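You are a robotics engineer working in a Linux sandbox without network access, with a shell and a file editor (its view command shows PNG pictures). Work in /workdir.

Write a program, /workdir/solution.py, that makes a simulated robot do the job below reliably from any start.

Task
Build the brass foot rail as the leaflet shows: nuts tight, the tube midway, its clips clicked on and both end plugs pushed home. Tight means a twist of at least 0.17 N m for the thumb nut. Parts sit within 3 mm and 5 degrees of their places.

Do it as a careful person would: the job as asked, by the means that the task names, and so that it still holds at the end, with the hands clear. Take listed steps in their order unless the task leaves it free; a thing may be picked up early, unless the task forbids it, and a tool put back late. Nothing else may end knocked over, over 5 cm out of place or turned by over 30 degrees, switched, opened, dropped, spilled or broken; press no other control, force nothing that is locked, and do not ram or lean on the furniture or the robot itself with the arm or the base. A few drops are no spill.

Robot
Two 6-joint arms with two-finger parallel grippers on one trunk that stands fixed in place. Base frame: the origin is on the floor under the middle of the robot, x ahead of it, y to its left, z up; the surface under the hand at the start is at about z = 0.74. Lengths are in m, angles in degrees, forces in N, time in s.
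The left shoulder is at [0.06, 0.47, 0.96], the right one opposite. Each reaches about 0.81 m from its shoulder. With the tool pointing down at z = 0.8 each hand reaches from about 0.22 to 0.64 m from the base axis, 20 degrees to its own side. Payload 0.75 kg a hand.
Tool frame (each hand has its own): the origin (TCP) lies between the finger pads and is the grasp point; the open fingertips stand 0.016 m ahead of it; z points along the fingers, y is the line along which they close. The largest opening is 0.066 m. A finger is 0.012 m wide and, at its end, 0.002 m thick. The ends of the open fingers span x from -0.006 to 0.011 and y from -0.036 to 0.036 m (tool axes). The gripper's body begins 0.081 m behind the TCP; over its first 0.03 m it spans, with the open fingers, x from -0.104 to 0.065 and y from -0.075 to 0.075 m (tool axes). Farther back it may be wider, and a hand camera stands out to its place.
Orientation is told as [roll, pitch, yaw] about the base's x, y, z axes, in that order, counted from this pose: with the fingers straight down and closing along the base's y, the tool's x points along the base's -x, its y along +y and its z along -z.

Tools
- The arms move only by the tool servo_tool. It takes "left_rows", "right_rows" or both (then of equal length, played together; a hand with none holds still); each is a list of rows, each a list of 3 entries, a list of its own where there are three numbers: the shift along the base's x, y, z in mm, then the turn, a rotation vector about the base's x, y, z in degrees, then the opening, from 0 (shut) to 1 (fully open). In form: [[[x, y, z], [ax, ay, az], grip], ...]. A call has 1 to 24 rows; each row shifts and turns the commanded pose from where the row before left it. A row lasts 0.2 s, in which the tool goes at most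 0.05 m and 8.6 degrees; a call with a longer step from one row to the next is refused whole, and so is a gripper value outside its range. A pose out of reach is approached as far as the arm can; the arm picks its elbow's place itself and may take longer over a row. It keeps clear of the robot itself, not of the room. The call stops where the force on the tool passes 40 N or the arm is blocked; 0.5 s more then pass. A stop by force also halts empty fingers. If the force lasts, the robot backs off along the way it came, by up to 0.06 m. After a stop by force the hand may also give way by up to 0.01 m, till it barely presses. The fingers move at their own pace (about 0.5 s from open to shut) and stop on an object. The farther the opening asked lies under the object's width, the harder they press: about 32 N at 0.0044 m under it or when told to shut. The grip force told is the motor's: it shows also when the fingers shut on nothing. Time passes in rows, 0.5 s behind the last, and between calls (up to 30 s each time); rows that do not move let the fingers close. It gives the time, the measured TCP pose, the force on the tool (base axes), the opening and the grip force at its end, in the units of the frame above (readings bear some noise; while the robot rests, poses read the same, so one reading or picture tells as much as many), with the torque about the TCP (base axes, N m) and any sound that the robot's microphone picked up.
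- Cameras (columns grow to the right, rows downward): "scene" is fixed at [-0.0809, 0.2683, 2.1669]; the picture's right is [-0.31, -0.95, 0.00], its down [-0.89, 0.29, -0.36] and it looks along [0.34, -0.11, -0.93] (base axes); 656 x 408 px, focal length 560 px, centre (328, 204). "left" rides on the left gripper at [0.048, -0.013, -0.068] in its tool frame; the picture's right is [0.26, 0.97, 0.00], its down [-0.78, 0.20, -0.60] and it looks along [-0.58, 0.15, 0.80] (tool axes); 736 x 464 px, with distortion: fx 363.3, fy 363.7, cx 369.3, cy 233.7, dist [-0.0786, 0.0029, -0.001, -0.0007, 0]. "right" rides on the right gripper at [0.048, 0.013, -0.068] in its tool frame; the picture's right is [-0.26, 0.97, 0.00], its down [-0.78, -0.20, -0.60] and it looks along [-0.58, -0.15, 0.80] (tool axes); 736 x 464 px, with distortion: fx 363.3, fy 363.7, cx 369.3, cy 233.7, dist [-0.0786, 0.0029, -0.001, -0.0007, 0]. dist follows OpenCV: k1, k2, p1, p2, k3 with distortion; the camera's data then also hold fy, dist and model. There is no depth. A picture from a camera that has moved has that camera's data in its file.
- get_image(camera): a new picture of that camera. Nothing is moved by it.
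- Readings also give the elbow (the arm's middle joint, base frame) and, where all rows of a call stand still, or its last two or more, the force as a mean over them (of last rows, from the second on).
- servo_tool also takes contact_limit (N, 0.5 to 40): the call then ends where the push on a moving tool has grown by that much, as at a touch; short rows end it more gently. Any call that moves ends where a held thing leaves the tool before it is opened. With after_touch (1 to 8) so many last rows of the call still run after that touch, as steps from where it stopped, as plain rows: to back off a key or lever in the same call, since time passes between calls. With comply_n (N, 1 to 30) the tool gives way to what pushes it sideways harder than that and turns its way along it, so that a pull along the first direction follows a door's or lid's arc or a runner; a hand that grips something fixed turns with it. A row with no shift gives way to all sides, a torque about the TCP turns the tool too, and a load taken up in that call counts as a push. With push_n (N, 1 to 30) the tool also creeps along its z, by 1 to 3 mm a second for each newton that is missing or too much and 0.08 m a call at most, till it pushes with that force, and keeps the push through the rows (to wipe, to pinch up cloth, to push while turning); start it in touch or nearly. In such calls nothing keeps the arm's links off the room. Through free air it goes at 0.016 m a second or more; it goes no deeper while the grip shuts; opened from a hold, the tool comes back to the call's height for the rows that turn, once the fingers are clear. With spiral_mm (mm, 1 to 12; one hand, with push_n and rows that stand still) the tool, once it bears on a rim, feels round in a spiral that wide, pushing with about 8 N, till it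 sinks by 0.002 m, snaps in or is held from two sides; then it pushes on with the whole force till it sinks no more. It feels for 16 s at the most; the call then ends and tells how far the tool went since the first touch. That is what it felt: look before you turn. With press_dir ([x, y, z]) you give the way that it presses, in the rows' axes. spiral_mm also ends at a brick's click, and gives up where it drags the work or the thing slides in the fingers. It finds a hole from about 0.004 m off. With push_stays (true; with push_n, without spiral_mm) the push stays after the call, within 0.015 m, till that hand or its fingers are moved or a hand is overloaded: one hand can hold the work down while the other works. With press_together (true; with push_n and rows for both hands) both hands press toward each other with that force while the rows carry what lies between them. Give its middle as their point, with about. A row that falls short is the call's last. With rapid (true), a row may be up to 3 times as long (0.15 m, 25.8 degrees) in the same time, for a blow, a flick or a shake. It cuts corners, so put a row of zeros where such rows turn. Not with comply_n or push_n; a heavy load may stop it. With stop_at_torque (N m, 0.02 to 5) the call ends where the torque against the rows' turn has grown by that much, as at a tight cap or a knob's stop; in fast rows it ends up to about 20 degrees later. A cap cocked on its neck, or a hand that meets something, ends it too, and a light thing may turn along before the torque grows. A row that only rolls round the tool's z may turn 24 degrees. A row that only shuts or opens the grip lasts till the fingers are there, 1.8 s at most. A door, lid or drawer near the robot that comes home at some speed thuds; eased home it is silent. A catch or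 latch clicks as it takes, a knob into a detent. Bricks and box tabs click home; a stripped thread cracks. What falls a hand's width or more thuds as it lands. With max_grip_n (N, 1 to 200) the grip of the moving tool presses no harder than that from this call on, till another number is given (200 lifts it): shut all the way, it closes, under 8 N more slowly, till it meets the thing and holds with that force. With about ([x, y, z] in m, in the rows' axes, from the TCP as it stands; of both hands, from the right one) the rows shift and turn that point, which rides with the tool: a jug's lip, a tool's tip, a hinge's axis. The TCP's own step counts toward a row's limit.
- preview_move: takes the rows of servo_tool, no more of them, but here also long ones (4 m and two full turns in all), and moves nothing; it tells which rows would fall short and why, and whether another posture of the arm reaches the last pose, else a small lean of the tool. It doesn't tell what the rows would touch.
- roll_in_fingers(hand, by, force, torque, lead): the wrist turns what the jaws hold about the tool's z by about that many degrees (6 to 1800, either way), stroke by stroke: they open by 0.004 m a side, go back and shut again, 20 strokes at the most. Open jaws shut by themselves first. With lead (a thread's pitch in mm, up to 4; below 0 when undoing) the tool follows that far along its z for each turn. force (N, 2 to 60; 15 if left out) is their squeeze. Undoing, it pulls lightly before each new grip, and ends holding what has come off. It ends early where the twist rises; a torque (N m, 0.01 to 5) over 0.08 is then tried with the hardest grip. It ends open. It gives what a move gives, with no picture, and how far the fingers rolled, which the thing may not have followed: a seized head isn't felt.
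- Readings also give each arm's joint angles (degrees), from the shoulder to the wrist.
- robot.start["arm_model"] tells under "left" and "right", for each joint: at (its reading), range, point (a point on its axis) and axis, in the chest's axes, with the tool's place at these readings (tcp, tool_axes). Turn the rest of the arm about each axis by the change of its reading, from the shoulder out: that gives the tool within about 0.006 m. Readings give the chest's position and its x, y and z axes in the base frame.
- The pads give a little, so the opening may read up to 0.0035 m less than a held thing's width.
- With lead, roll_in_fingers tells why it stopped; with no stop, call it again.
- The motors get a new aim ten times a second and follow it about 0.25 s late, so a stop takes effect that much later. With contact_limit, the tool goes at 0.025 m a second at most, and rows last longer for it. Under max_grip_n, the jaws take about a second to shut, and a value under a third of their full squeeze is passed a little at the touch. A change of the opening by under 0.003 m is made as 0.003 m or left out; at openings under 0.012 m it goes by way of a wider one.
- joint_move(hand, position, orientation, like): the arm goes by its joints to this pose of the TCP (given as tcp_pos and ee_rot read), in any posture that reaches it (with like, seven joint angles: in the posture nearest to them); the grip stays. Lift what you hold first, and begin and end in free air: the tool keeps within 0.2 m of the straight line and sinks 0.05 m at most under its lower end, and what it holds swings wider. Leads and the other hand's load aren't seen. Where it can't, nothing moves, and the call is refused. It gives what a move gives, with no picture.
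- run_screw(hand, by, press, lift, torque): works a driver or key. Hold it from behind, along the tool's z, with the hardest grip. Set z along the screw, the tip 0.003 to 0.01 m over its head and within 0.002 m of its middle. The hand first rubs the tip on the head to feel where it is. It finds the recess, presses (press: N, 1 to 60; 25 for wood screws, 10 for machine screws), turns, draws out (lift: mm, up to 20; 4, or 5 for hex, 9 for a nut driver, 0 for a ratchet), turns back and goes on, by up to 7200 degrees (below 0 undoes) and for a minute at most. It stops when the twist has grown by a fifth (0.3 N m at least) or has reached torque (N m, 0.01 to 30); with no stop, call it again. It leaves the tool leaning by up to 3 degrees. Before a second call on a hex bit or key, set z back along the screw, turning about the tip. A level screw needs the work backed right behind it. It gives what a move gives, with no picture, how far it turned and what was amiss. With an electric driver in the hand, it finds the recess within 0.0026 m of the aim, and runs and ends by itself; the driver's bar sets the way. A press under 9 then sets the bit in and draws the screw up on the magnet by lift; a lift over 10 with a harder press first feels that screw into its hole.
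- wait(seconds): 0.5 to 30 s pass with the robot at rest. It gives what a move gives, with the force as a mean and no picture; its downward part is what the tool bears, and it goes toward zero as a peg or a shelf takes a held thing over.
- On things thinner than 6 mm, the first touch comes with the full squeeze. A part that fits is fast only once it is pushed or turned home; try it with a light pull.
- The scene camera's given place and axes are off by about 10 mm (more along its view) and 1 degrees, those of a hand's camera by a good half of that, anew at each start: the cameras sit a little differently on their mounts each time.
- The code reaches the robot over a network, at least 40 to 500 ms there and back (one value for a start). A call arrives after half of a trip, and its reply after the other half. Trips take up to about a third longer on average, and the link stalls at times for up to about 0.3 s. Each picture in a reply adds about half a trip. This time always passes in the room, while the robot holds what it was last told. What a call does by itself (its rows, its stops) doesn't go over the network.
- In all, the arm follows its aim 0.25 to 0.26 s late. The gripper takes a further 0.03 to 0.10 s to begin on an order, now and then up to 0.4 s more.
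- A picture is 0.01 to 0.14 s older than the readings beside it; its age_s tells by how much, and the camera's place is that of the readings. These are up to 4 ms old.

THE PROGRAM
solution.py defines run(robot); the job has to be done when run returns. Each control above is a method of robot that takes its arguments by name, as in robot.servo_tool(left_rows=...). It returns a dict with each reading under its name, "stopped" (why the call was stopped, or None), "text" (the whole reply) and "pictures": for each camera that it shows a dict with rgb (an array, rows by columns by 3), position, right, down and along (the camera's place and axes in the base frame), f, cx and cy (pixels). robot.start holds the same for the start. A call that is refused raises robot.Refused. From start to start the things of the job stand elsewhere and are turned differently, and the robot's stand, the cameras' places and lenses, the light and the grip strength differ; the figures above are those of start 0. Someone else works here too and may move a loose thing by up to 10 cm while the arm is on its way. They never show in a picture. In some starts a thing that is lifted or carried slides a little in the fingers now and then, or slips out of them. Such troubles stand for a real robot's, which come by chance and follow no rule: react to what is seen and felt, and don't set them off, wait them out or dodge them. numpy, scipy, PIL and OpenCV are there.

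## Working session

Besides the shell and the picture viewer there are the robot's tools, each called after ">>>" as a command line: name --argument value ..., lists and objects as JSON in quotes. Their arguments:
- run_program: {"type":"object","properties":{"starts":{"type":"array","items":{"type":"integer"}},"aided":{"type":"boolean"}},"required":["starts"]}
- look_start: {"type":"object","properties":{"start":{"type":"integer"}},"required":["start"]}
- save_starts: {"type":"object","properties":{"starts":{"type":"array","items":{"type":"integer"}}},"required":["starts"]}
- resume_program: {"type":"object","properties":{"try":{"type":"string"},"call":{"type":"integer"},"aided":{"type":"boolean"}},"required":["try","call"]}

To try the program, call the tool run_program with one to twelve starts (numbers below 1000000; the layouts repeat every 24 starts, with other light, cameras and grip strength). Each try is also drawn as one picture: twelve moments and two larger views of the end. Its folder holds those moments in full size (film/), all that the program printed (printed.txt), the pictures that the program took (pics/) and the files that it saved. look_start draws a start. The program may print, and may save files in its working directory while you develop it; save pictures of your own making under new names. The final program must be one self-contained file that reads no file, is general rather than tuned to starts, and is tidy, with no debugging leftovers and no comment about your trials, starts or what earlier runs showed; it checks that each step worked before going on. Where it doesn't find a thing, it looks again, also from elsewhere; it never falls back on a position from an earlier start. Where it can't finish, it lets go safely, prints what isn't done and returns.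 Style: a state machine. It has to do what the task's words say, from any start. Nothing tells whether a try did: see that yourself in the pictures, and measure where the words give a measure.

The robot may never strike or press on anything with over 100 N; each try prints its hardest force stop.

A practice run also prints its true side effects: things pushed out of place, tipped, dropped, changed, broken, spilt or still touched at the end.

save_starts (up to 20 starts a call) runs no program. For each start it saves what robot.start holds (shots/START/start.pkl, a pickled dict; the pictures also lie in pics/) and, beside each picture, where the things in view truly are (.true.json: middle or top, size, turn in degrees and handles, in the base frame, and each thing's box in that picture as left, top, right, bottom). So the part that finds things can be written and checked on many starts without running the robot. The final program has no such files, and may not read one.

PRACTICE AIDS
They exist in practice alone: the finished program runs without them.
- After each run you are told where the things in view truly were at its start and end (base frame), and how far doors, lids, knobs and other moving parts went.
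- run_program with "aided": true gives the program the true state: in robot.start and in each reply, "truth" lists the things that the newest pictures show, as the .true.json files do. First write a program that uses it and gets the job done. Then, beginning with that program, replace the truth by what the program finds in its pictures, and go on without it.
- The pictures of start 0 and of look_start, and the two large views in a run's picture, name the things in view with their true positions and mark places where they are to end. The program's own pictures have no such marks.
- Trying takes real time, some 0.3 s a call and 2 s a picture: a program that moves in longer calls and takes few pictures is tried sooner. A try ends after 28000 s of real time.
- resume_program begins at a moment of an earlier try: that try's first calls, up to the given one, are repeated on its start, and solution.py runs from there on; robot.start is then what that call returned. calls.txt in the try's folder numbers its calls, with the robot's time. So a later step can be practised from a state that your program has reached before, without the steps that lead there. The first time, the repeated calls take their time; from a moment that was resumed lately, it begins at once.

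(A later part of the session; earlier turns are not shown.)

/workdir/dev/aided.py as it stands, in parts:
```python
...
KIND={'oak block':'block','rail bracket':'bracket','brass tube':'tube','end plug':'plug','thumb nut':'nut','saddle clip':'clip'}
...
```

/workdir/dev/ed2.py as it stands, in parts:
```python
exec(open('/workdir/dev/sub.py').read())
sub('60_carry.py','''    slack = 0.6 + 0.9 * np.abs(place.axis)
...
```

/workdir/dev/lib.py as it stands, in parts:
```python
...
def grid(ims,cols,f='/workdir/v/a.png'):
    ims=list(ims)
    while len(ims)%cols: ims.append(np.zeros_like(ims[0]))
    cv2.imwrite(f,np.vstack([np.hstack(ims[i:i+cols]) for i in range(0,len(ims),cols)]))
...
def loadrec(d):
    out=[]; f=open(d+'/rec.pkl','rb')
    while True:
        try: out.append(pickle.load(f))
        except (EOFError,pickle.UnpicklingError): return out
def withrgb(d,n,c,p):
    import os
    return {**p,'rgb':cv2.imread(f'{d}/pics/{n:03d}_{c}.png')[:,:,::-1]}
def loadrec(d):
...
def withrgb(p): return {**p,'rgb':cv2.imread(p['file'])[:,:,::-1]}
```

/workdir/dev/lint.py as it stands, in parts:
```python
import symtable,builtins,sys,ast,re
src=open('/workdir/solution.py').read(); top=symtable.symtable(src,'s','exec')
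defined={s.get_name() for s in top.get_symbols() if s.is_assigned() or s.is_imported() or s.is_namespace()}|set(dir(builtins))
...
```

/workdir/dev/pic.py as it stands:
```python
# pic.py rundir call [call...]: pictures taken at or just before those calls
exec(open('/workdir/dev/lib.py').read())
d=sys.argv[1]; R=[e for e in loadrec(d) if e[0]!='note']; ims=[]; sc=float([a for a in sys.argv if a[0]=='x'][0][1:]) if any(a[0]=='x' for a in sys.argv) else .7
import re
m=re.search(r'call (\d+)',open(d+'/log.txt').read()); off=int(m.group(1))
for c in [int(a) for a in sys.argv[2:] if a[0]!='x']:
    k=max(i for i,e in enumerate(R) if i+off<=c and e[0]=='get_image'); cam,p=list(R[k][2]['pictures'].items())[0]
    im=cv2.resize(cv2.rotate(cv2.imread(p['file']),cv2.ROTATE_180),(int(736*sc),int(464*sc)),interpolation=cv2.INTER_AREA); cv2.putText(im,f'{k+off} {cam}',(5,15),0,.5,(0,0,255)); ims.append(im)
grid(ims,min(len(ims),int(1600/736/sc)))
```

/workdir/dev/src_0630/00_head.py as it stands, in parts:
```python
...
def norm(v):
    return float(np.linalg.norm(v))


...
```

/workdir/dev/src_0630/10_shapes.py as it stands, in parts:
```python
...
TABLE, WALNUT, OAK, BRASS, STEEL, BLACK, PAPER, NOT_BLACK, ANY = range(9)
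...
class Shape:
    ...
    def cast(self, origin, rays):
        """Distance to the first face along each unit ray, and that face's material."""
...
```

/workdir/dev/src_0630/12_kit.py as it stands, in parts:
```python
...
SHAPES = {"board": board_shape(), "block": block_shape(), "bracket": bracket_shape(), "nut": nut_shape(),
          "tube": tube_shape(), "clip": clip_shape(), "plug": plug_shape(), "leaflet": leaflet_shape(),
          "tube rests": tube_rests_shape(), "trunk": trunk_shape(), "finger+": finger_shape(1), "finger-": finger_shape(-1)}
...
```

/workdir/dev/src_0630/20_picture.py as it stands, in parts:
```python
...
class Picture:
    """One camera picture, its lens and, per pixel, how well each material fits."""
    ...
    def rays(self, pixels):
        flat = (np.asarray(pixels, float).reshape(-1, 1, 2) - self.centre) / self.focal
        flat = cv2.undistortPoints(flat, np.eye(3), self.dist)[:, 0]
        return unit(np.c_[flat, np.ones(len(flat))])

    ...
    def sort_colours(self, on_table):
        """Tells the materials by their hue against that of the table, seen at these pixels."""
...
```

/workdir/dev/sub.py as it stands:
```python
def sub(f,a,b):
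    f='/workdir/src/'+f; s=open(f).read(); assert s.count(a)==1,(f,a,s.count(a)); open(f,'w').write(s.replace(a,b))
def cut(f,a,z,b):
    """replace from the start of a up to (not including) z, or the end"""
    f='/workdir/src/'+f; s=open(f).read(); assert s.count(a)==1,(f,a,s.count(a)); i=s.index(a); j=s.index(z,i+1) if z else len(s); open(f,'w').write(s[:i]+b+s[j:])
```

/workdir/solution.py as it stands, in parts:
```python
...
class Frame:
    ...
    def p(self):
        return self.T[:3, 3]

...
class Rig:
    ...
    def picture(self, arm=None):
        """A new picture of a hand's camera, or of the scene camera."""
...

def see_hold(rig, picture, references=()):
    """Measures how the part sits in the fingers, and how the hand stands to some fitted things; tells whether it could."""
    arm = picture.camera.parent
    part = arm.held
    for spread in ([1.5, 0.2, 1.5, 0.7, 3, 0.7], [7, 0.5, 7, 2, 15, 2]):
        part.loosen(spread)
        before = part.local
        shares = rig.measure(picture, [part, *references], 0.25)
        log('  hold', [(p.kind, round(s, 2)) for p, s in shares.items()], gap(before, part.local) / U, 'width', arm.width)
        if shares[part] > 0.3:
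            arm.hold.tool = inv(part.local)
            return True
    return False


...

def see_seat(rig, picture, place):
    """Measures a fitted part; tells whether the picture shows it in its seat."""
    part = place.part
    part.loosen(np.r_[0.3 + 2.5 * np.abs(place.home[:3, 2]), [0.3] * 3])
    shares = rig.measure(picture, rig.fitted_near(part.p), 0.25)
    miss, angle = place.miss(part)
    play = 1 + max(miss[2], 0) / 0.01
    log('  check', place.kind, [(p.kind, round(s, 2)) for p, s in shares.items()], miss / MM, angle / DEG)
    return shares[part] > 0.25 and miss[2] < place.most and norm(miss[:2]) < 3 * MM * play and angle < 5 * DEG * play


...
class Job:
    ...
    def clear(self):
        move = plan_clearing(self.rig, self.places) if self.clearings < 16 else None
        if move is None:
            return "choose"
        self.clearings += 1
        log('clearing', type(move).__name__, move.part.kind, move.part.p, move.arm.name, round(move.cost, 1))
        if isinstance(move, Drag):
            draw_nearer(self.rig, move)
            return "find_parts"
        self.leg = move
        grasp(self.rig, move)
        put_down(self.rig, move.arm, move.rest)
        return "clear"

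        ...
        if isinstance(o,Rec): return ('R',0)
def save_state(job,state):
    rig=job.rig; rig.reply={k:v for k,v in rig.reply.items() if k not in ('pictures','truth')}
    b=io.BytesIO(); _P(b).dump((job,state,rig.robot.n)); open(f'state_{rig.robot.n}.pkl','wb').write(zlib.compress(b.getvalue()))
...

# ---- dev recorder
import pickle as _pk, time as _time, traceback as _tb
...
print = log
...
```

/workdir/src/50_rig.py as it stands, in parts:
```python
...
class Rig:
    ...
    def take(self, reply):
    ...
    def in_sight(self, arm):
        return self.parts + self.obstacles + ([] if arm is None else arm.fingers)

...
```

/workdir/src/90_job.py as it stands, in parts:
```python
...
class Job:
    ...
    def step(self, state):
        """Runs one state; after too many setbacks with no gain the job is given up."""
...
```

View /workdir/v/a.png

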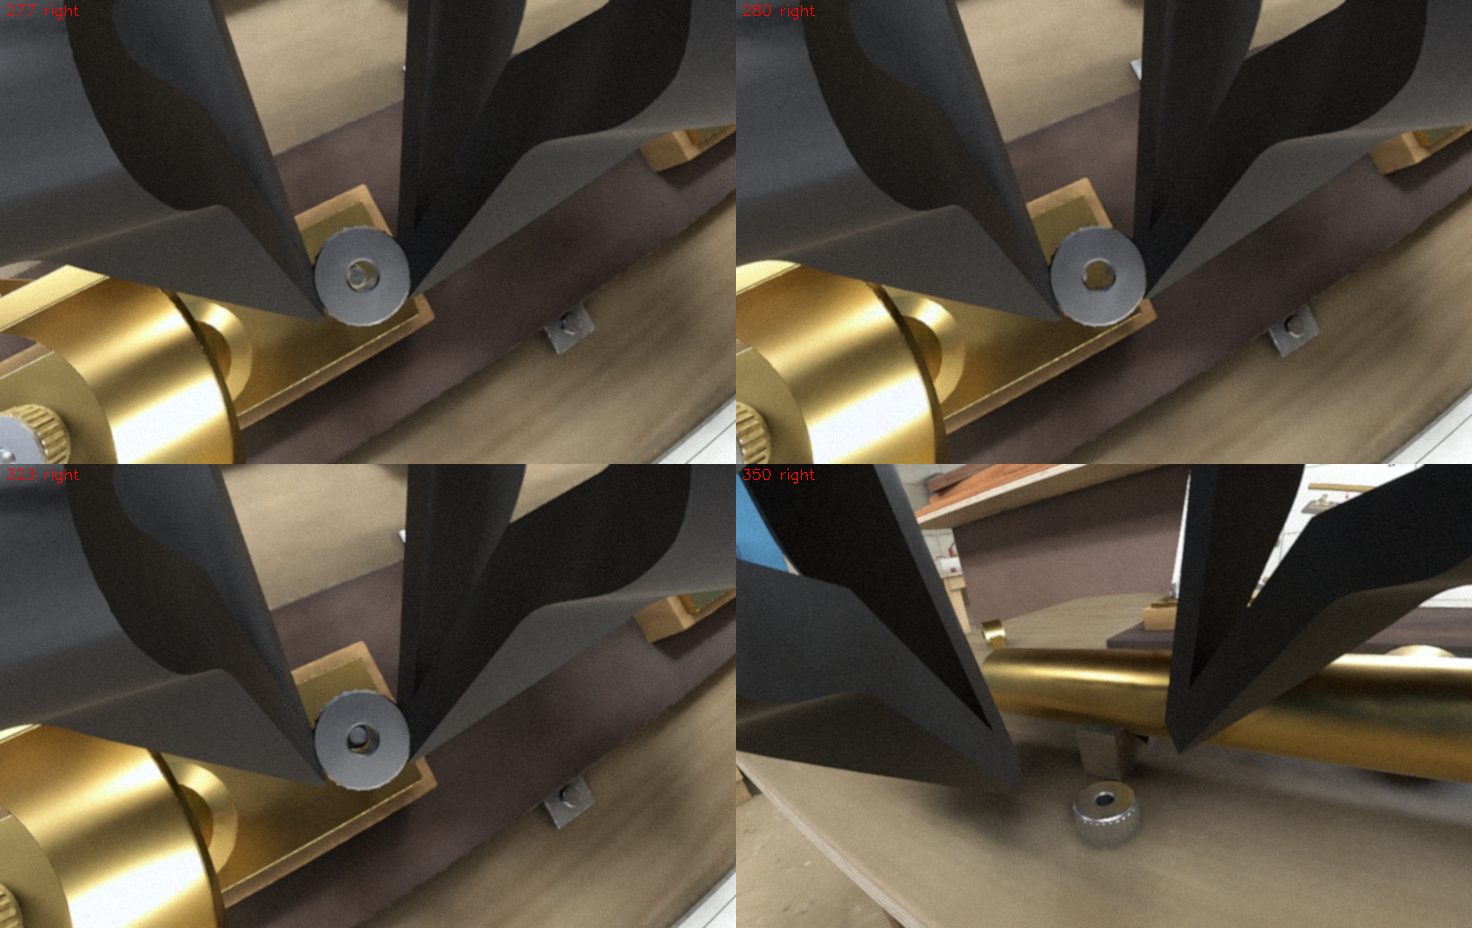

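```bash
cd /workdir; grep -n "" runs/033_start10/log.txt | awk '{print substr($0,1,180)}' | grep -v "stroke [0-9]" | sed -n '/fetch nut6/,$p' | head -70; for f in runs/033_start*/log.txt; do awk -v f=$f '/^== insert/{if(k)printf "%s:%d ",k,n; k=$3; n=0} /^  miss/{n++} END{printf "%s:%d  %s\n",k,n,f}' $f; done
```

```text
291:== fetch nut6 call 653 clock 1044 cpu 46 n 164
292:leg nut [0.51 0.2  0.74] left -46 22 4.6 None
293:  new nut 0.72 0.23 [260.5   45.07 740.  ] up
294:  approach nut left 0.47 [-0.09  0.97  0.01  0.   -0.   -0.  ]
295:  at [ 0.41 -0.98  0.99 -0.06 -0.09 -0.04]
296:  width 0.0205 [ 0.01 -0.37  1.08 -0.04 -0.02 -0.11]
297:  hold [('nut', 0.44)] [-1.59  0.29  1.17  0.12  0.04 -0.08] width 0.0203
298:== insert nut6 call 669 clock 1070 cpu 48 n 164
299:  hold [('nut', 0.36), ('board', 0.68), ('block', 0.46), ('bracket', 0.64)] [ 0.41  0.28  1.02  0.09  3.4  -0.11] width 0.0203
300:  hold [('nut', 0.36), ('board', 0.7), ('block', 0.41), ('bracket', 0.67)] [ 0.05  0.14 -0.1  -0.04  0.06  0.04] width 0.0203
301:  settled True [ 0.09 -0.07 18.97  0.07  0.1  -0.03]
302:  entered [ 0.88  0.46 10.81  0.19 -0.17  0.01]
303:  hold [('nut', 0.26), ('board', 0.63), ('block', 0.37), ('bracket', 0.67)] [ 1.25  0.01 -2.72 -0.28  3.01  0.44] width 0.0203
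304:  hold [('nut', 0.51), ('board', 0.56), ('block', 0.37), ('bracket', 0.67)] [-17.02  -0.37   1.08  -2.42  -7.09   2.42] width 0.0203
305:  miss [-0.16 -9.38 23.42] 5.874907189381479 want 7.600000000000001
306:  hold [('nut', 0.24), ('board', 0.61), ('block', 0.34), ('bracket', 0.66)] [ 0.   -0.    0.01  0.    0.01 -0.  ] width 0.0203
307:  hold [('nut', 0.37), ('board', 0.61), ('block', 0.35), ('bracket', 0.67)] [ 2.17  0.76  0.46 -1.71 12.5   1.6 ] width 0.0203
308:  settled False [ 1.66  2.56 25.25 -0.33 -0.45  0.35]
309:  entered [ 2.14 -0.81 25.51 -0.41 -1.27  0.12]
310:  hold [('nut', 0.17), ('board', 0.24), ('block', 0.52), ('bracket', 0.56)] [ 0.01 -0.01 -0.01  0.    0.   -0.  ] width 0.02
311:  hold [('nut', 0.35), ('board', 0.24), ('block', 0.53), ('bracket', 0.56)] [-11.45  -0.11  12.18   0.35  -1.64  -0.82] width 0.02
312:  miss [ -1.95 -17.7   29.29] 3.0879574996365946 want 7.600000000000001
313:  hold [('nut', 0.34), ('board', 0.23), ('block', 0.5), ('bracket', 0.52)] [-1.37 -0.68  1.3   0.15  0.69 -0.09] width 0.02
314:  settled True [-2.46  0.66 19.05 -0.1   0.01  0.07]
315:  entered [-0.29 -1.09 15.68 -0.05 -0.56 -0.11]
316:  hold [('nut', 0.36), ('board', 0.28), ('block', 0.51), ('bracket', 0.49)] [-0.15  0.25 -2.13 -0.6   6.81 -0.16] width 0.02
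317:  miss [-1.41  2.29 16.48] 6.271296285115034 want 7.600000000000001
318:  hold [('nut', 0.31), ('board', 0.48), ('block', 0.61), ('bracket', 0.55)] [-0.2  -0.45  3.1   1.99 -6.7   0.12] width 0.02
319:  settled True [ 1.29  0.44 17.61  0.08  0.21  0.  ]
320:  entered [ 3.51 -0.95 15.7   0.23 -0.36 -0.01]
321:  hold [('nut', 0.47), ('board', 0.26), ('block', 0.53), ('bracket', 0.51)] [-1.68 -0.15 -1.17  0.98  8.81  2.46] width 0.02
322:  miss [-1.15 -3.13 17.37] 8.431064876921187 want 7.600000000000001
323:  hold [('nut', 0.19), ('board', 0.47), ('block', 0.55), ('bracket', 0.58)] [0.   0.   0.01 0.   0.01 0.  ] width 0.02
324:  hold [('nut', 0.39), ('board', 0.46), ('block', 0.58), ('bracket', 0.57)] [-13.36  -1.34  22.34   0.12  -8.78  -1.2 ] width 0.02
325:  settled True [-0.4   1.78 17.53  0.38 -0.06 -0.09]
326:  entered [-1.87  3.36  6.48  0.75  0.36 -0.11]
327:  hold [('nut', 0.57), ('board', 0.46), ('block', 0.66), ('bracket', 0.54)] [ 0.88 -0.12 -0.08 -0.1  -1.47  1.03] width 0.02
328:  miss [2.44 2.37 5.4 ] 2.1037930310961026 want 7.600000000000001
329:  hold [('nut', 0.48), ('board', 0.4), ('block', 0.61), ('bracket', 0.48)] [ 0.07 -0.13 -0.44 -0.06 -1.25  0.04] width 0.02
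330:  settled True [ 0.16 -2.03 16.6   0.03  0.18 -0.32]
331:  entered [ 0.53 -1.4   6.3   0.36  0.08 -0.32]
332:  hold [('nut', 0.33), ('board', 0.51), ('block', 0.58), ('bracket', 0.45)] [-0.59 -0.7  -2.23  0.3   9.9  -1.  ] width 0.02
333:  miss [-2.27  0.85  7.37] 10.011869849001474 want 7.600000000000001
334:  hold [('nut', 0.44), ('board', 0.38), ('block', 0.61), ('bracket', 0.48)] [ 0.29 -0.5   2.03  0.04 -7.    0.18] width 0.02
335:  settled True [-0.53  1.29 17.52  0.08  0.05 -0.33]
336:  entered [-1.46  3.54  7.33  0.27  0.23  0.21]
337:  hold [('nut', 0.57), ('board', 0.51), ('block', 0.65), ('bracket', 0.53)] [ 0.51  0.08  1.9  -0.33 -0.49  1.66] width 0.02
338:  miss [3.03 0.22 5.41] 1.9721659280662271 want 7.600000000000001
339:  hold [('nut', 0.35), ('board', 0.43), ('block', 0.61), ('bracket', 0.53)] [-3.05 -0.2   1.11  0.77  2.09  1.1 ] width 0.02
340:  settled True [ 0.65 -1.64 17.81  0.03 -0.07  0.08]
341:  entered [ 0.82 -0.96  8.53  0.33  0.05 -0.01]
342:  hold [('nut', 0.55), ('board', 0.49), ('block', 0.61), ('bracket', 0.49)] [ 3.27 -0.16  2.54 -0.53 -1.47  0.5 ] width 0.02
343:  miss [-1.73 -1.69  3.89] 1.7796663406226183 want 7.600000000000001
344:  check nut [('board', 0.53), ('nut', 0.26), ('block', 0.45), ('bracket', 0.54)] [ 2.02  0.41 14.27] 0.1362484068846351
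345:  check nut [('board', 0.66), ('nut', 0.08), ('block', 0.49), ('bracket', 0.69)] [ 2.03  0.41 14.26] 0.13636271855553458
346:  check nut [('board', 0.62), ('nut', 0.1), ('block', 0.62), ('bracket', 0.66)] [ 2.03  0.41 14.26] 0.13632995685057533
347:insert: the nut is not in its place
348:== recover nut6 call 731 clock 1144 cpu 55 n 164
349:== find_parts nut6 call 731 clock 1144 cpu 55 n 164
350:search ['nut']
351:  new nut 0.91 0.35 [555.57  48.13 770.8 ] [0. 1. 0.]
352:  new nut 0.9 0.55 [561.73  49.61 760.  ] up
353:== clear nut6 call 733 clock 1146 cpu 56 n 164
354:clearing Drag nut [0.56 0.05 0.76] left 0.7
355:  approach nut left 0.5 [-0.06 -0.6   0.02 -0.   -0.   -0.  ]
356:  hooked [-0.86  1.67  1.95  0.12  0.4   0.72]
357:  drawn [-0.48  1.62 -2.45  0.14  0.15  0.48]
358:  gone nut [0.53 0.08 0.76] 0.22 0.25047603
359:  new nut 0.68 0.24 [543.6   53.86 750.8 ] [0. 1. 0.]
360:  new nut 0.66 0.29 [552.22  53.95 740.  ] up
block0:1 block1:1 bracket2:1 bracket3:1 nut4:1 nut5:1 nut6:5 nut7:1 clip9:1 clip10:5 plug11:2 plug12:1  runs/033_start0/log.txt
block0:1 block1:1 bracket2:1 bracket3:1 nut4:1 nut5:1 nut6:1 nut7:1 clip9:1 clip10:1 plug11:2 plug12:2  runs/033_start1/log.txt
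block0:1 block1:1 bracket2:1 bracket3:2 nut4:1 nut5:2 nut6:8 nut6:2  runs/033_start10/log.txt
block0:1 block1:1 bracket2:2 bracket3:1 nut4:1 nut5:1 nut6:2 nut7:1 clip9:1 clip10:1 plug11:1 plug12:2  runs/033_start11/log.txt
block0:2 block1:1 bracket2:0 bracket2:1 bracket3:1 nut4:1 nut5:1 nut6:1 nut7:1 clip9:1 clip10:1 plug11:1 plug12:1  runs/033_start13/log.txt
block0:1  runs/033_start19/log.txt
block0:1 block1:1 bracket2:1 bracket3:2 nut4:1 nut5:1 nut6:1 nut7:9 clip9:3 clip10:1 plug11:2 plug12:2  runs/033_start2/log.txt
block0:1 block1:1 bracket2:2 bracket3:1 nut4:1 nut5:1  runs/033_start3/log.txt
block0:1 block1:1 bracket2:1 bracket3:1 nut4:1 nut5:10  runs/033_start4/log.txt
block0:1 block1:1 bracket2:1 bracket3:2 nut4:1 nut5:2 nut6:1 nut7:1 clip9:1 clip10:2 plug11:2 plug12:1  runs/033_start5/log.txt
block0:1 block1:1 bracket2:1 bracket3:1 nut4:1 nut5:1 nut6:0 nut6:2 nut7:1 clip9:1 clip10:1 plug11:1 plug12:1  runs/033_start7/log.txt
block0:1 block1:1 bracket2:1 bracket3:1 nut4:1 nut5:1 nut6:1 nut7:1 clip9:2 clip10:1 plug11:2 plug12:1  runs/033_start9/log.txt
```

```bash
cd /workdir; cat > dev/ep.py <<'E'
# ep.py: replays run dirs with their own solution.py and stores each see_hold call (state before, picture, refs, truth) -> /tmp/ep/<run>.pkl
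import sys,os,glob,pickle,io,zlib
d=os.path.abspath(sys.argv[1]); os.makedirs('/tmp/ep',exist_ok=True); os.makedirs('/tmp/rp',exist_ok=True)
L={}; exec(open('/workdir/dev/lib.py').read(),L)
src=open(d+'/solution.py').read(); src=src[:src.index('# ---- dev recorder')]
G={'__name__':'sol'}; os.chdir('/tmp/rp'); exec(compile(src,'sol','exec'),G); G['log']=lambda *a:None; G['print']=G['log']
class End(Exception): pass
class Rec:
    class Refused(Exception): pass
    def __init__(s):
        s.R=[e for e in L['loadrec'](d) if e[0]!='note']; s.n=0; s.truth=None; s.start=s.fix(s.R[0][2])
    def fix(s,r):
        r=dict(r); s.truth=r.get('truth',s.truth)
        if 'pictures' in r: r['pictures']={c:L['withrgb'](p) if p['file'] else p for c,p in r['pictures'].items()}
        return r
    def __getattr__(s,n):
        def f(**a):
            s.n+=1
            if s.n>=len(s.R) or s.R[s.n][0]!=n: raise End(f'{s.n} {n}')
            if 'refused' in s.R[s.n][2]: raise s.Refused(s.R[s.n][2]['refused'])
            return s.fix(s.R[s.n][2])
        return f
    def note(s,**a): pass
G['Rec']=Rec; G['save_state']=lambda *a:None
rb=Rec(); out=[]
def dump(obj,rig):
    keep=rig.reply; rig.reply={k:v for k,v in keep.items() if k not in('pictures','truth')}
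    b=io.BytesIO(); G['_P'](b).dump(obj); rig.reply=keep; return zlib.compress(b.getvalue())
def wrap(name):
    old=G[name]
    def new(rig,picture,*a):
        arm=picture.camera.parent
        blob=dump((rig,arm,a),rig); r=old(rig,picture,*a)
        out.append(dict(what=name,call=rb.n,blob=blob,held=None if arm.held is None else (id(arm.held),arm.held.kind),result=r if name!='observe' else None))
        return r
    G[name]=new
for n in ('see_hold','observe','see_seat'): wrap(n)
try: G['run'](rb)
except End as e: print('end',e)
print(d,len(out),rb.n,len(rb.R))
pickle.dump(out,open('/tmp/ep/'+os.path.basename(d)+'.pkl','wb'))
E
export OMP_NUM_THREADS=1 OPENBLAS_NUM_THREADS=1; (ls -d runs/033_start* | xargs -P2 -n1 python3 dev/ep.py > /tmp/ep.log 2>&1 &) ; python3 dev/pic.py runs/033_start10 669 671 676 679 683 686 x.7
```

```text
(no output)
```

View /workdir/v/a.png

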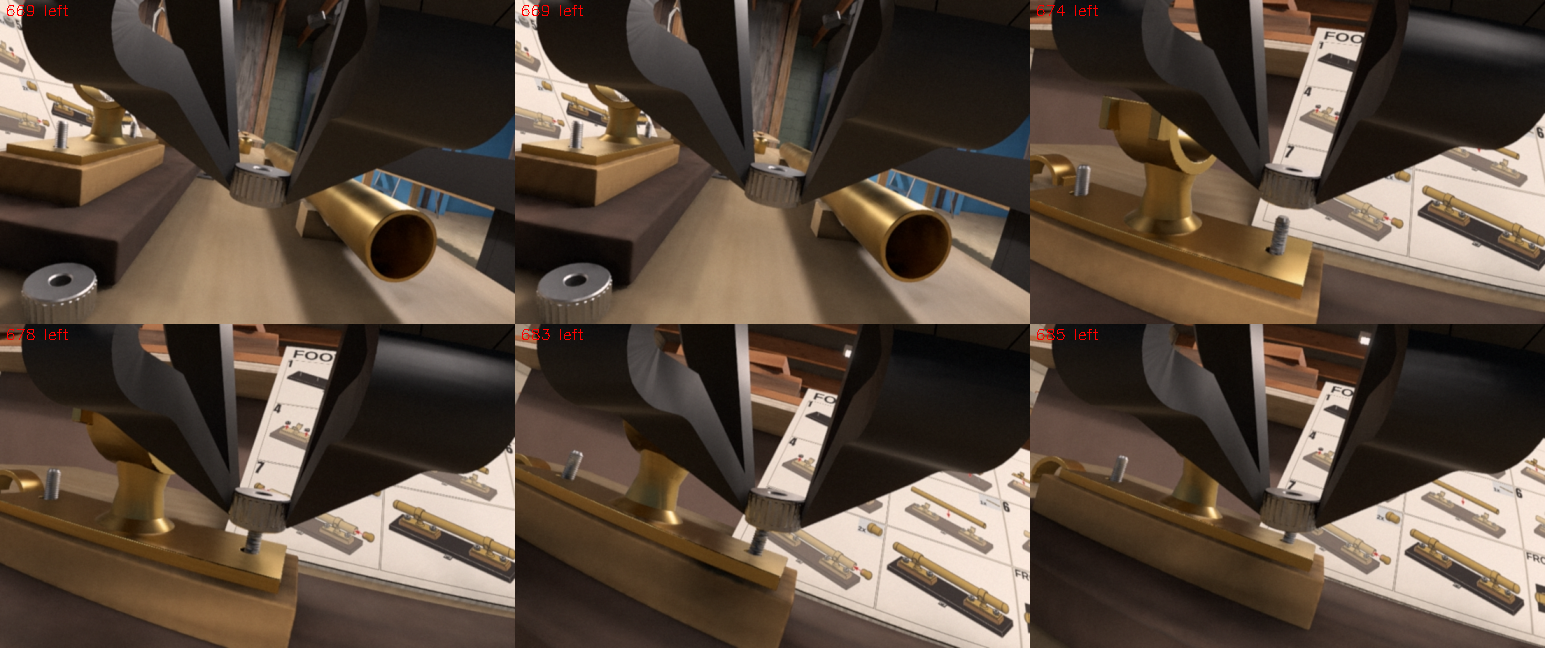

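```bash
cd /workdir; cat src/10_shapes.py; python3 - <<'E'
exec(open('/workdir/dev/lib.py').read())
ims=[]
for d,c,(x,y) in (('4',275,(362,276)),('4',350,(370,348)),('10',669,(370,262)),('10',669,(85,410)),('3',358,(363,335)),('10',678,(370,262))):
    R=loadrec(f'/workdir/runs/033_start{d}'); p=list(R[c][2]['pictures'].values())[0]
    im=cv2.rotate(cv2.imread(p['file']),cv2.ROTATE_180); im=cv2.copyMakeBorder(im,70,70,70,70,0)
    ims.append(cv2.resize(im[y+5:y+135,x+5:x+135],None,fx=3.6,fy=3.6,interpolation=cv2.INTER_CUBIC))
grid(ims,3)
E
```

```text
# ---------------------------------------------------------------- shapes

TABLE, WALNUT, OAK, BRASS, STEEL, BLACK, PAPER, NOT_BLACK, ANY = range(9)


def loft(sections, caps=True):
    """The outward faces of a solid swept through equally long closed outlines."""
    s = np.asarray(sections, float)
    n = s.shape[1]
    faces = [np.array([a[j], a[(j + 1) % n], b[(j + 1) % n], b[j]])
             for a, b in zip(s, s[1:]) for j in range(n)]
    if caps:
        faces += [s[0][::-1], s[-1]]
    volume = sum(np.linalg.det(f[[0, i, i + 1]]) for f in faces for i in range(1, len(f) - 1))
    return faces if volume > 0 else [f[::-1] for f in faces]


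def box(x, y, z):
    return loft([[(x[0], y[0], level), (x[1], y[0], level), (x[1], y[1], level), (x[0], y[1], level)] for level in z])


def lathe(profile, at=(0, 0, 0), axis="z", span=(0, 360), sides=32):
    """A closed (radius, height) profile swept round an axis."""
    r, h = np.asarray(profile, float).T
    order = [0, 1, 2] if axis == "z" else [2, 0, 1]
    sections = [np.c_[r * np.cos(a), r * np.sin(a), h][:, order] + at
                for a in np.linspace(span[0] * DEG, span[1] * DEG, sides + 1)]
    return loft(sections, caps=span[1] - span[0] < 360)


def ring(inner, outer, low, high, **where):
    return lathe([(inner, low), (outer, low), (outer, high), (inner, high)], **where)


def hole(radius, x, z):
    return ring(0, radius, z - 0.02, z + 0.02, at=(x, 0, 0), sides=20), ANY


def thin_out(points, cell):
    return points[np.unique(points // cell, axis=0, return_index=True)[1]]


def solid_round(corners):
    """Middle and half size of the box round some corners, and its axis if a cylinder holds them too."""
    middle, half = (corners.max(0) + corners.min(0)) / 2, np.ptp(corners, axis=0) / 2
    for axis in (2, 0):
        if np.hypot(*np.delete(corners - middle, axis, 1).T).max() < 1.02 * np.delete(half, axis).min():
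            return middle, half, axis
    return middle, half, None


class Shape:
    """A mesh, given in millimetres, with sample points along all its edges."""

    def __init__(self, pieces, step=1.01, exact_above=-np.inf):
        triangles, stuff, samples = [], [], []
        for faces, material in pieces:
            edges = {}
            for face in faces:
                area = np.cross(face, np.roll(face, -1, 0)).sum(0)
                if norm(area) < 1e-6:
                    continue
                for i in range(1, len(face) - 1):
                    if norm(np.cross(face[i] - face[0], face[i + 1] - face[0])) > 1e-6:
                        triangles.append(face[[0, i, i + 1]])
                        stuff.append(material)
                for a, b in zip(face, np.roll(face, -1, 0)):
                    key = tuple(sorted([tuple(a.round(4)), tuple(b.round(4))]))
                    edges.setdefault(key, []).append(unit(area))
            for (a, b), normals in edges.items():
                a, b = np.array(a), np.array(b)
                if len(normals) != 2 or norm(b - a) < 0.3 or normals[0] @ normals[1] > 0.9999:
                    continue
                count = max(1, round(norm(b - a) / step))
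                samples += [np.r_[(a + (b - a) * (i + 0.5) / count) * MM, unit(b - a),
                                  normals[0], normals[1], material] for i in range(count)]
        self.triangles = np.array(triangles) * MM
        self.stuff, self.material = np.array(stuff), pieces[0][1]
        samples = np.array(samples)
        self.points, self.tangents, self.side_a, self.side_b = np.split(samples[:, :12], 4, 1)
        self.point_stuff = samples[:, 12].astype(int)
        self.sharp = (self.side_a * self.side_b).sum(1) < 0.75
        self.exact = self.points[:, 2] > exact_above * MM
        self.corners = np.unique(self.triangles.reshape(-1, 3).round(6), axis=0)
        self.low, self.high = self.corners.min(0), self.corners.max(0)
        self.middle = (self.low + self.high) / 2
        self.radius = norm(self.high - self.low) / 2
        self.solids = [solid_round(np.vstack(faces) * MM) for faces, material in pieces if material != ANY]
        self.hull = thin_out(np.r_[self.corners, self.points], 5 * MM)

    def distance(self, points):
        """How far points in the shape's frame are from the boxes and cylinders round its pieces."""
        least = np.full(len(points), np.inf)
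        for middle, half, axis in self.solids:
            out = np.abs(points - middle) - half
            if axis is not None:
                across = [i for i in range(3) if i != axis]
                out = np.c_[out[:, axis], np.hypot(*(points - middle)[:, across].T) - half[across[0]]]
            least = np.minimum(least, np.sqrt((np.maximum(out, 0) ** 2).sum(1)) + np.minimum(out.max(1), 0))
        return least

    def cast(self, origin, rays):
        """Distance to the first face along each unit ray, and that face's material."""
        depth, stuff = np.full(len(rays), np.inf), np.full(len(rays), ANY)
        to_middle = self.middle - origin
        near = np.flatnonzero(to_middle @ to_middle - (rays @ to_middle) ** 2 < self.radius ** 2)
        a, b, c = np.moveaxis(self.triangles - origin, 1, 0)
        normal = np.cross(b - a, c - a)
        front = np.flatnonzero((normal * a).sum(1) < 0)
        if len(near) and len(front):
            a, b, c, normal = a[front], b[front], c[front], normal[front]
            d = rays[near]
            i, j = np.nonzero((d @ np.cross(a, b).T <= 0) & (d @ np.cross(b, c).T <= 0)
                              & (d @ np.cross(c, a).T <= 0))
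            t = (normal[j] * a[j]).sum(1) / (normal[j] * d[i]).sum(1)
            order = np.argsort(-t)
            depth[near[i[order]]] = t[order]
            stuff[near[i[order]]] = self.stuff[front[j[order]]]
        return depth, stuff
```

View /workdir/v/a.png

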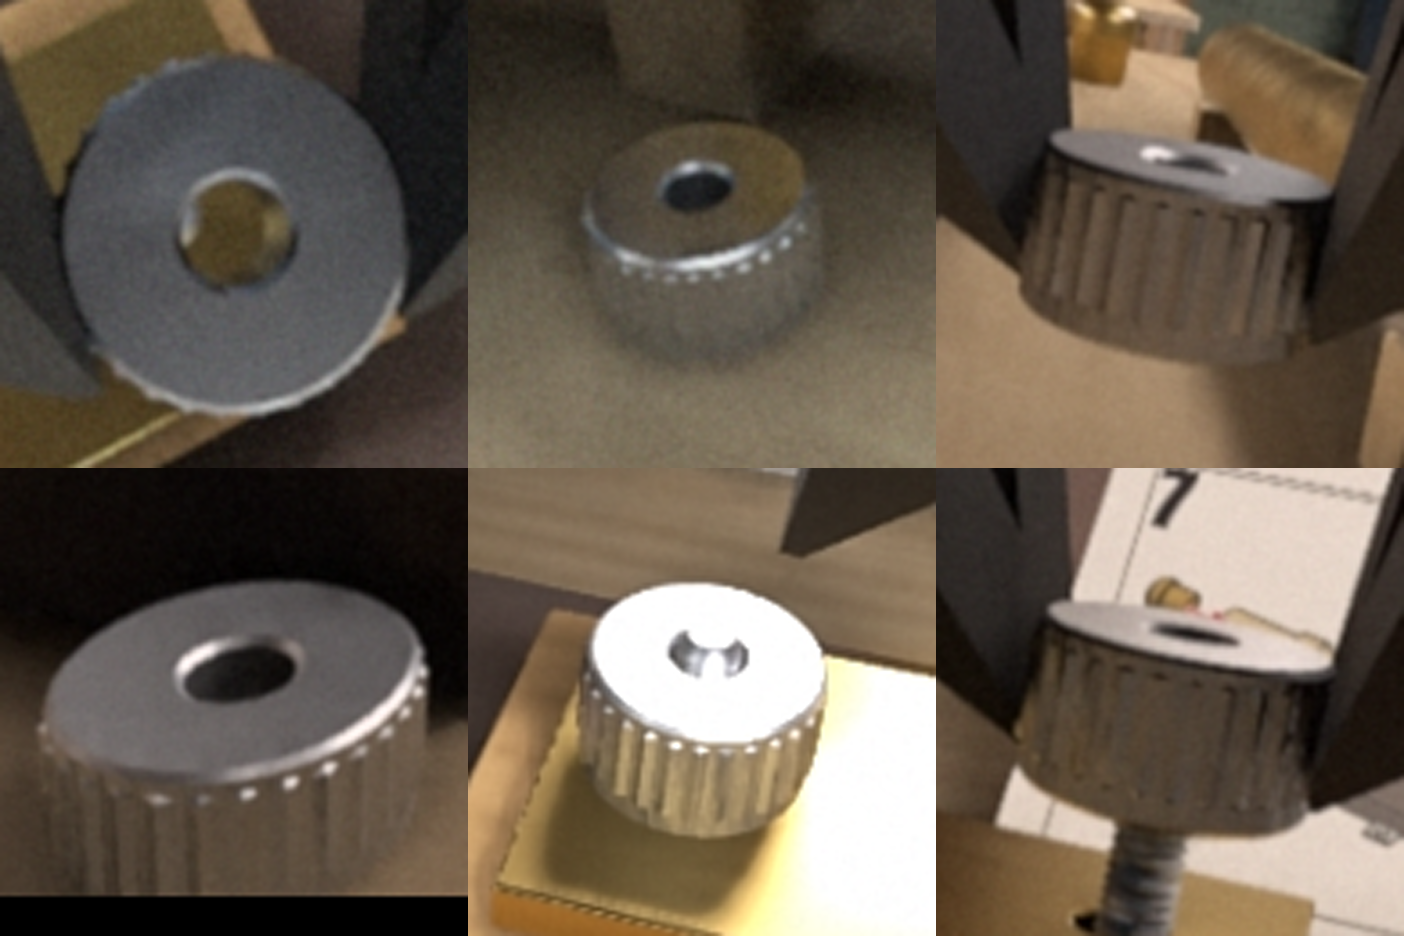

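```bash
cd /workdir
cat > dev/ed.py <<'E'
# dataset helpers
exec(open('/workdir/dev/lib.py').read())
exec(open('/workdir/dev/aided.py').read())
VERB=False
def log(*a):
    if VERB: print(*a)
class Rec:
    truth=None
    class Refused(Exception): pass
def unblob(blob):
    class L(pickle.Unpickler):
        def persistent_load(s,i): return {'C':globals(),'S':SHAPES,'R':[Rec()]}[i[0]][i[1]]
    return L(io.BytesIO(zlib.decompress(blob))).load()
def data(name): return pickle.load(open(f'/tmp/ep/{name}.pkl','rb')),[e for e in loadrec('/workdir/runs/'+name) if e[0]!='note']
def pic_of(rig,arm,R,call):
    while R[call][0]!='get_image': call-=1
    d=withrgb(R[call][2]['pictures'][arm.name]); picture=Picture(d,arm.camera)
    g,T=picture.grid(12),picture.camera.T
    picture.sort_colours(g[cast(rig.in_sight(arm),T[:3,3],picture.rays(g)@T[:3,:3].T)[1]==TABLE]); return picture
def truth_of(R,call,kind,p,r=.03):
    c=[t for t in R[call][2].get('truth',()) if KIND.get(t['name'])==kind and np.hypot(t['centre'][0]-p[0],t['centre'][1]-p[1])<r]
    return min(c,key=lambda t:norm(np.array(t['centre'])-p)) if c else None
RUNS=sorted(f.split('/')[-1][:-4] for f in glob.glob('/tmp/ep/*.pkl'))
E
sleep 420; cat /tmp/ep.log; ls -la /tmp/ep; df -h /tmp | tail -1
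```

```text
end 26 get_image
/workdir/runs/033_start0 12 26 934
end 74 get_image
/workdir/runs/033_start10 22 74 1256
end 473 get_image
/workdir/runs/033_start11 81 473 911
end 745 get_image
/workdir/runs/033_start1 145 745 840
end 416 get_image
/workdir/runs/033_start13 80 416 1002
end 518 servo_tool
/workdir/runs/033_start2 81 518 897
/workdir/runs/033_start3 66 424 425
/workdir/runs/033_start19 307 603 604
end 280 servo_tool
/workdir/runs/033_start4 64 280 374
end 695 get_image
/workdir/runs/033_start5 111 695 822
end 644 get_image
/workdir/runs/033_start7 64 644 1417
/workdir/runs/033_start9 137 745 746
total 156680
drwxr-xr-x 2 agent agent     4096 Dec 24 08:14 .
drwxrwxrwt 7 root  root      4096 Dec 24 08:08 ..
-rw-r--r-- 1 agent agent  1310007 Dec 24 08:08 033_start0.pkl
-rw-r--r-- 1 agent agent 20037063 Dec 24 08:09 033_start1.pkl
-rw-r--r-- 1 agent agent  2592667 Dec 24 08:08 033_start10.pkl
-rw-r--r-- 1 agent agent 11156554 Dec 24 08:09 033_start11.pkl
-rw-r--r-- 1 agent agent 10445191 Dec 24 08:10 033_start13.pkl
-rw-r--r-- 1 agent agent 41300970 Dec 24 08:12 033_start19.pkl
-rw-r--r-- 1 agent agent 10688761 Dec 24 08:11 033_start2.pkl
-rw-r--r-- 1 agent agent  8949799 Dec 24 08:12 033_start3.pkl
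-rw-r--r-- 1 agent agent  8927261 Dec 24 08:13 033_start4.pkl
-rw-r--r-- 1 agent agent 16779485 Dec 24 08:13 033_start5.pkl
-rw-r--r-- 1 agent agent  8674153 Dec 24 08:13 033_start7.pkl
-rw-r--r-- 1 agent agent 19546459 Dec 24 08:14 033_start9.pkl
/dev/vda        252G  3.9G   78G   5% /
```

```bash
cd /workdir; python3 - <<'E'
exec(open('dev/sub.py').read())
sub('dev/ep.py',"""            s.n+=1
            if s.n>=len(s.R) or s.R[s.n][0]!=n: raise End(f'{s.n} {n}')
""","""            if s.n>=s.stop: raise End(f'{s.n} {n}')
            if s.R[s.n+1][0]!=n and n!='get_image': return s.fix([e for e in s.R[:s.n+1] if 'left_tcp_pos' in e[2] and e[0]!='get_image'][-1][2])
            while s.R[s.n+1][0]!=n:
                s.n+=1
                if s.n>=s.stop: raise End(f'{s.n} {n}')
                if 'refused' not in s.R[s.n][2]: s.rig.take(s.R[s.n][2])
            s.n+=1
""")
sub('dev/ep.py',"""try: G['run'](rb)
except End as e: print('end',e)
""","""ns=sorted(int(f.split('_')[-1][:-4]) for f in glob.glob(d+'/state_*.pkl'))+[len(rb.R)-1]
for a,b in zip(ns,ns[1:]):
    if d.endswith('19') and a>150: break
    job,state=G['load_state'](rb,open(f'{d}/state_{a}.pkl','rb').read()); rb.stop=b; rb.rig=job.rig
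    try:
        if state: job.step(state)
    except End as e: print('end',state,a,b,e)
""")
E
export OMP_NUM_THREADS=1 OPENBLAS_NUM_THREADS=1; time (ls -d runs/033_start* | xargs -P2 -n1 python3 dev/ep.py > /tmp/ep.log 2>&1 ); cat /tmp/ep.log | tail -50
```

```text
end 26 get_image
/workdir/runs/033_start0 12 26 934
end 74 get_image
/workdir/runs/033_start10 22 74 1256
end 473 get_image
/workdir/runs/033_start11 81 473 911
end 745 get_image
/workdir/runs/033_start1 145 745 840
end 416 get_image
/workdir/runs/033_start13 80 416 1002
end 518 servo_tool
/workdir/runs/033_start2 81 518 897
/workdir/runs/033_start3 66 424 425
/workdir/runs/033_start19 307 603 604
end 280 servo_tool
/workdir/runs/033_start4 64 280 374
end 695 get_image
/workdir/runs/033_start5 111 695 822
end 644 get_image
/workdir/runs/033_start7 64 644 1417
/workdir/runs/033_start9 137 745 746Traceback (most recent call last):
  File "<stdin>", line 2, in <module>
  File "<string>", line 2, in sub
FileNotFoundError: [Errno 2] No such file or directory: '/workdir/src/dev/ep.py'

real	6m42.183s
user	12m6.001s
sys	0m4.908s
```

```bash
cd /workdir; cat dev/sub.py; python3 - <<'E' || exit 1
exec(open('dev/sub.py').read())
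sub('../dev/ep.py',"""            s.n+=1
            if s.n>=len(s.R) or s.R[s.n][0]!=n: raise End(f'{s.n} {n}')
""","""            if s.n>=s.stop: raise End(f'{s.n} {n}')
            if s.R[s.n+1][0]!=n and n!='get_image': return s.fix([e for e in s.R[:s.n+1] if 'left_tcp_pos' in e[2] and e[0]!='get_image'][-1][2])
            while s.R[s.n+1][0]!=n:
                s.n+=1
                if s.n>=s.stop: raise End(f'{s.n} {n}')
                if 'refused' not in s.R[s.n][2]: s.rig.take(s.R[s.n][2])
            s.n+=1
""")
sub('../dev/ep.py',"""try: G['run'](rb)
except End as e: print('end',e)
""","""ns=sorted(int(f.split('_')[-1][:-4]) for f in glob.glob(d+'/state_*.pkl'))+[len(rb.R)-1]
for a,b in zip(ns,ns[1:]):
    if d.endswith('19') and a>150: break
    job,state=G['load_state'](rb,open(f'{d}/state_{a}.pkl','rb').read()); rb.stop=b; rb.rig=job.rig
    try:
        if state and state!='tighten': job.step(state)
    except End as e: print('end',state,a,b,e)
""")
E
export OMP_NUM_THREADS=1 OPENBLAS_NUM_THREADS=1; time (ls -d runs/033_start* | xargs -P2 -n1 python3 dev/ep.py > /tmp/ep.log 2>&1 ); cat /tmp/ep.log | tail -50
```

```text
def sub(f,a,b):
    f='/workdir/src/'+f; s=open(f).read(); assert s.count(a)==1,(f,a,s.count(a)); open(f,'w').write(s.replace(a,b))
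def cut(f,a,z,b):
    """replace from the start of a up to (not including) z, or the end"""
    f='/workdir/src/'+f; s=open(f).read(); assert s.count(a)==1,(f,a,s.count(a)); i=s.index(a); j=s.index(z,i+1) if z else len(s); open(f,'w').write(s[:i]+b+s[j:])
/workdir/runs/033_start0 128 933 934
/workdir/runs/033_start1 141 839 840
end leave 1255 1255 1255 joint_move
/workdir/runs/033_start10 97 1255 1256
/workdir/runs/033_start11 123 910 911
/workdir/runs/033_start13 136 1001 1002
/workdir/runs/033_start19 71 201 604
end leave 424 424 424 servo_tool
/workdir/runs/033_start3 58 424 425
/workdir/runs/033_start2 134 896 897
end leave 373 373 373 servo_tool
/workdir/runs/033_start4 93 373 374
/workdir/runs/033_start5 114 821 822
/workdir/runs/033_start7 128 1416 1417
/workdir/runs/033_start9 125 745 746
real	6m38.395s
user	12m36.500s
sys	0m4.357s
```

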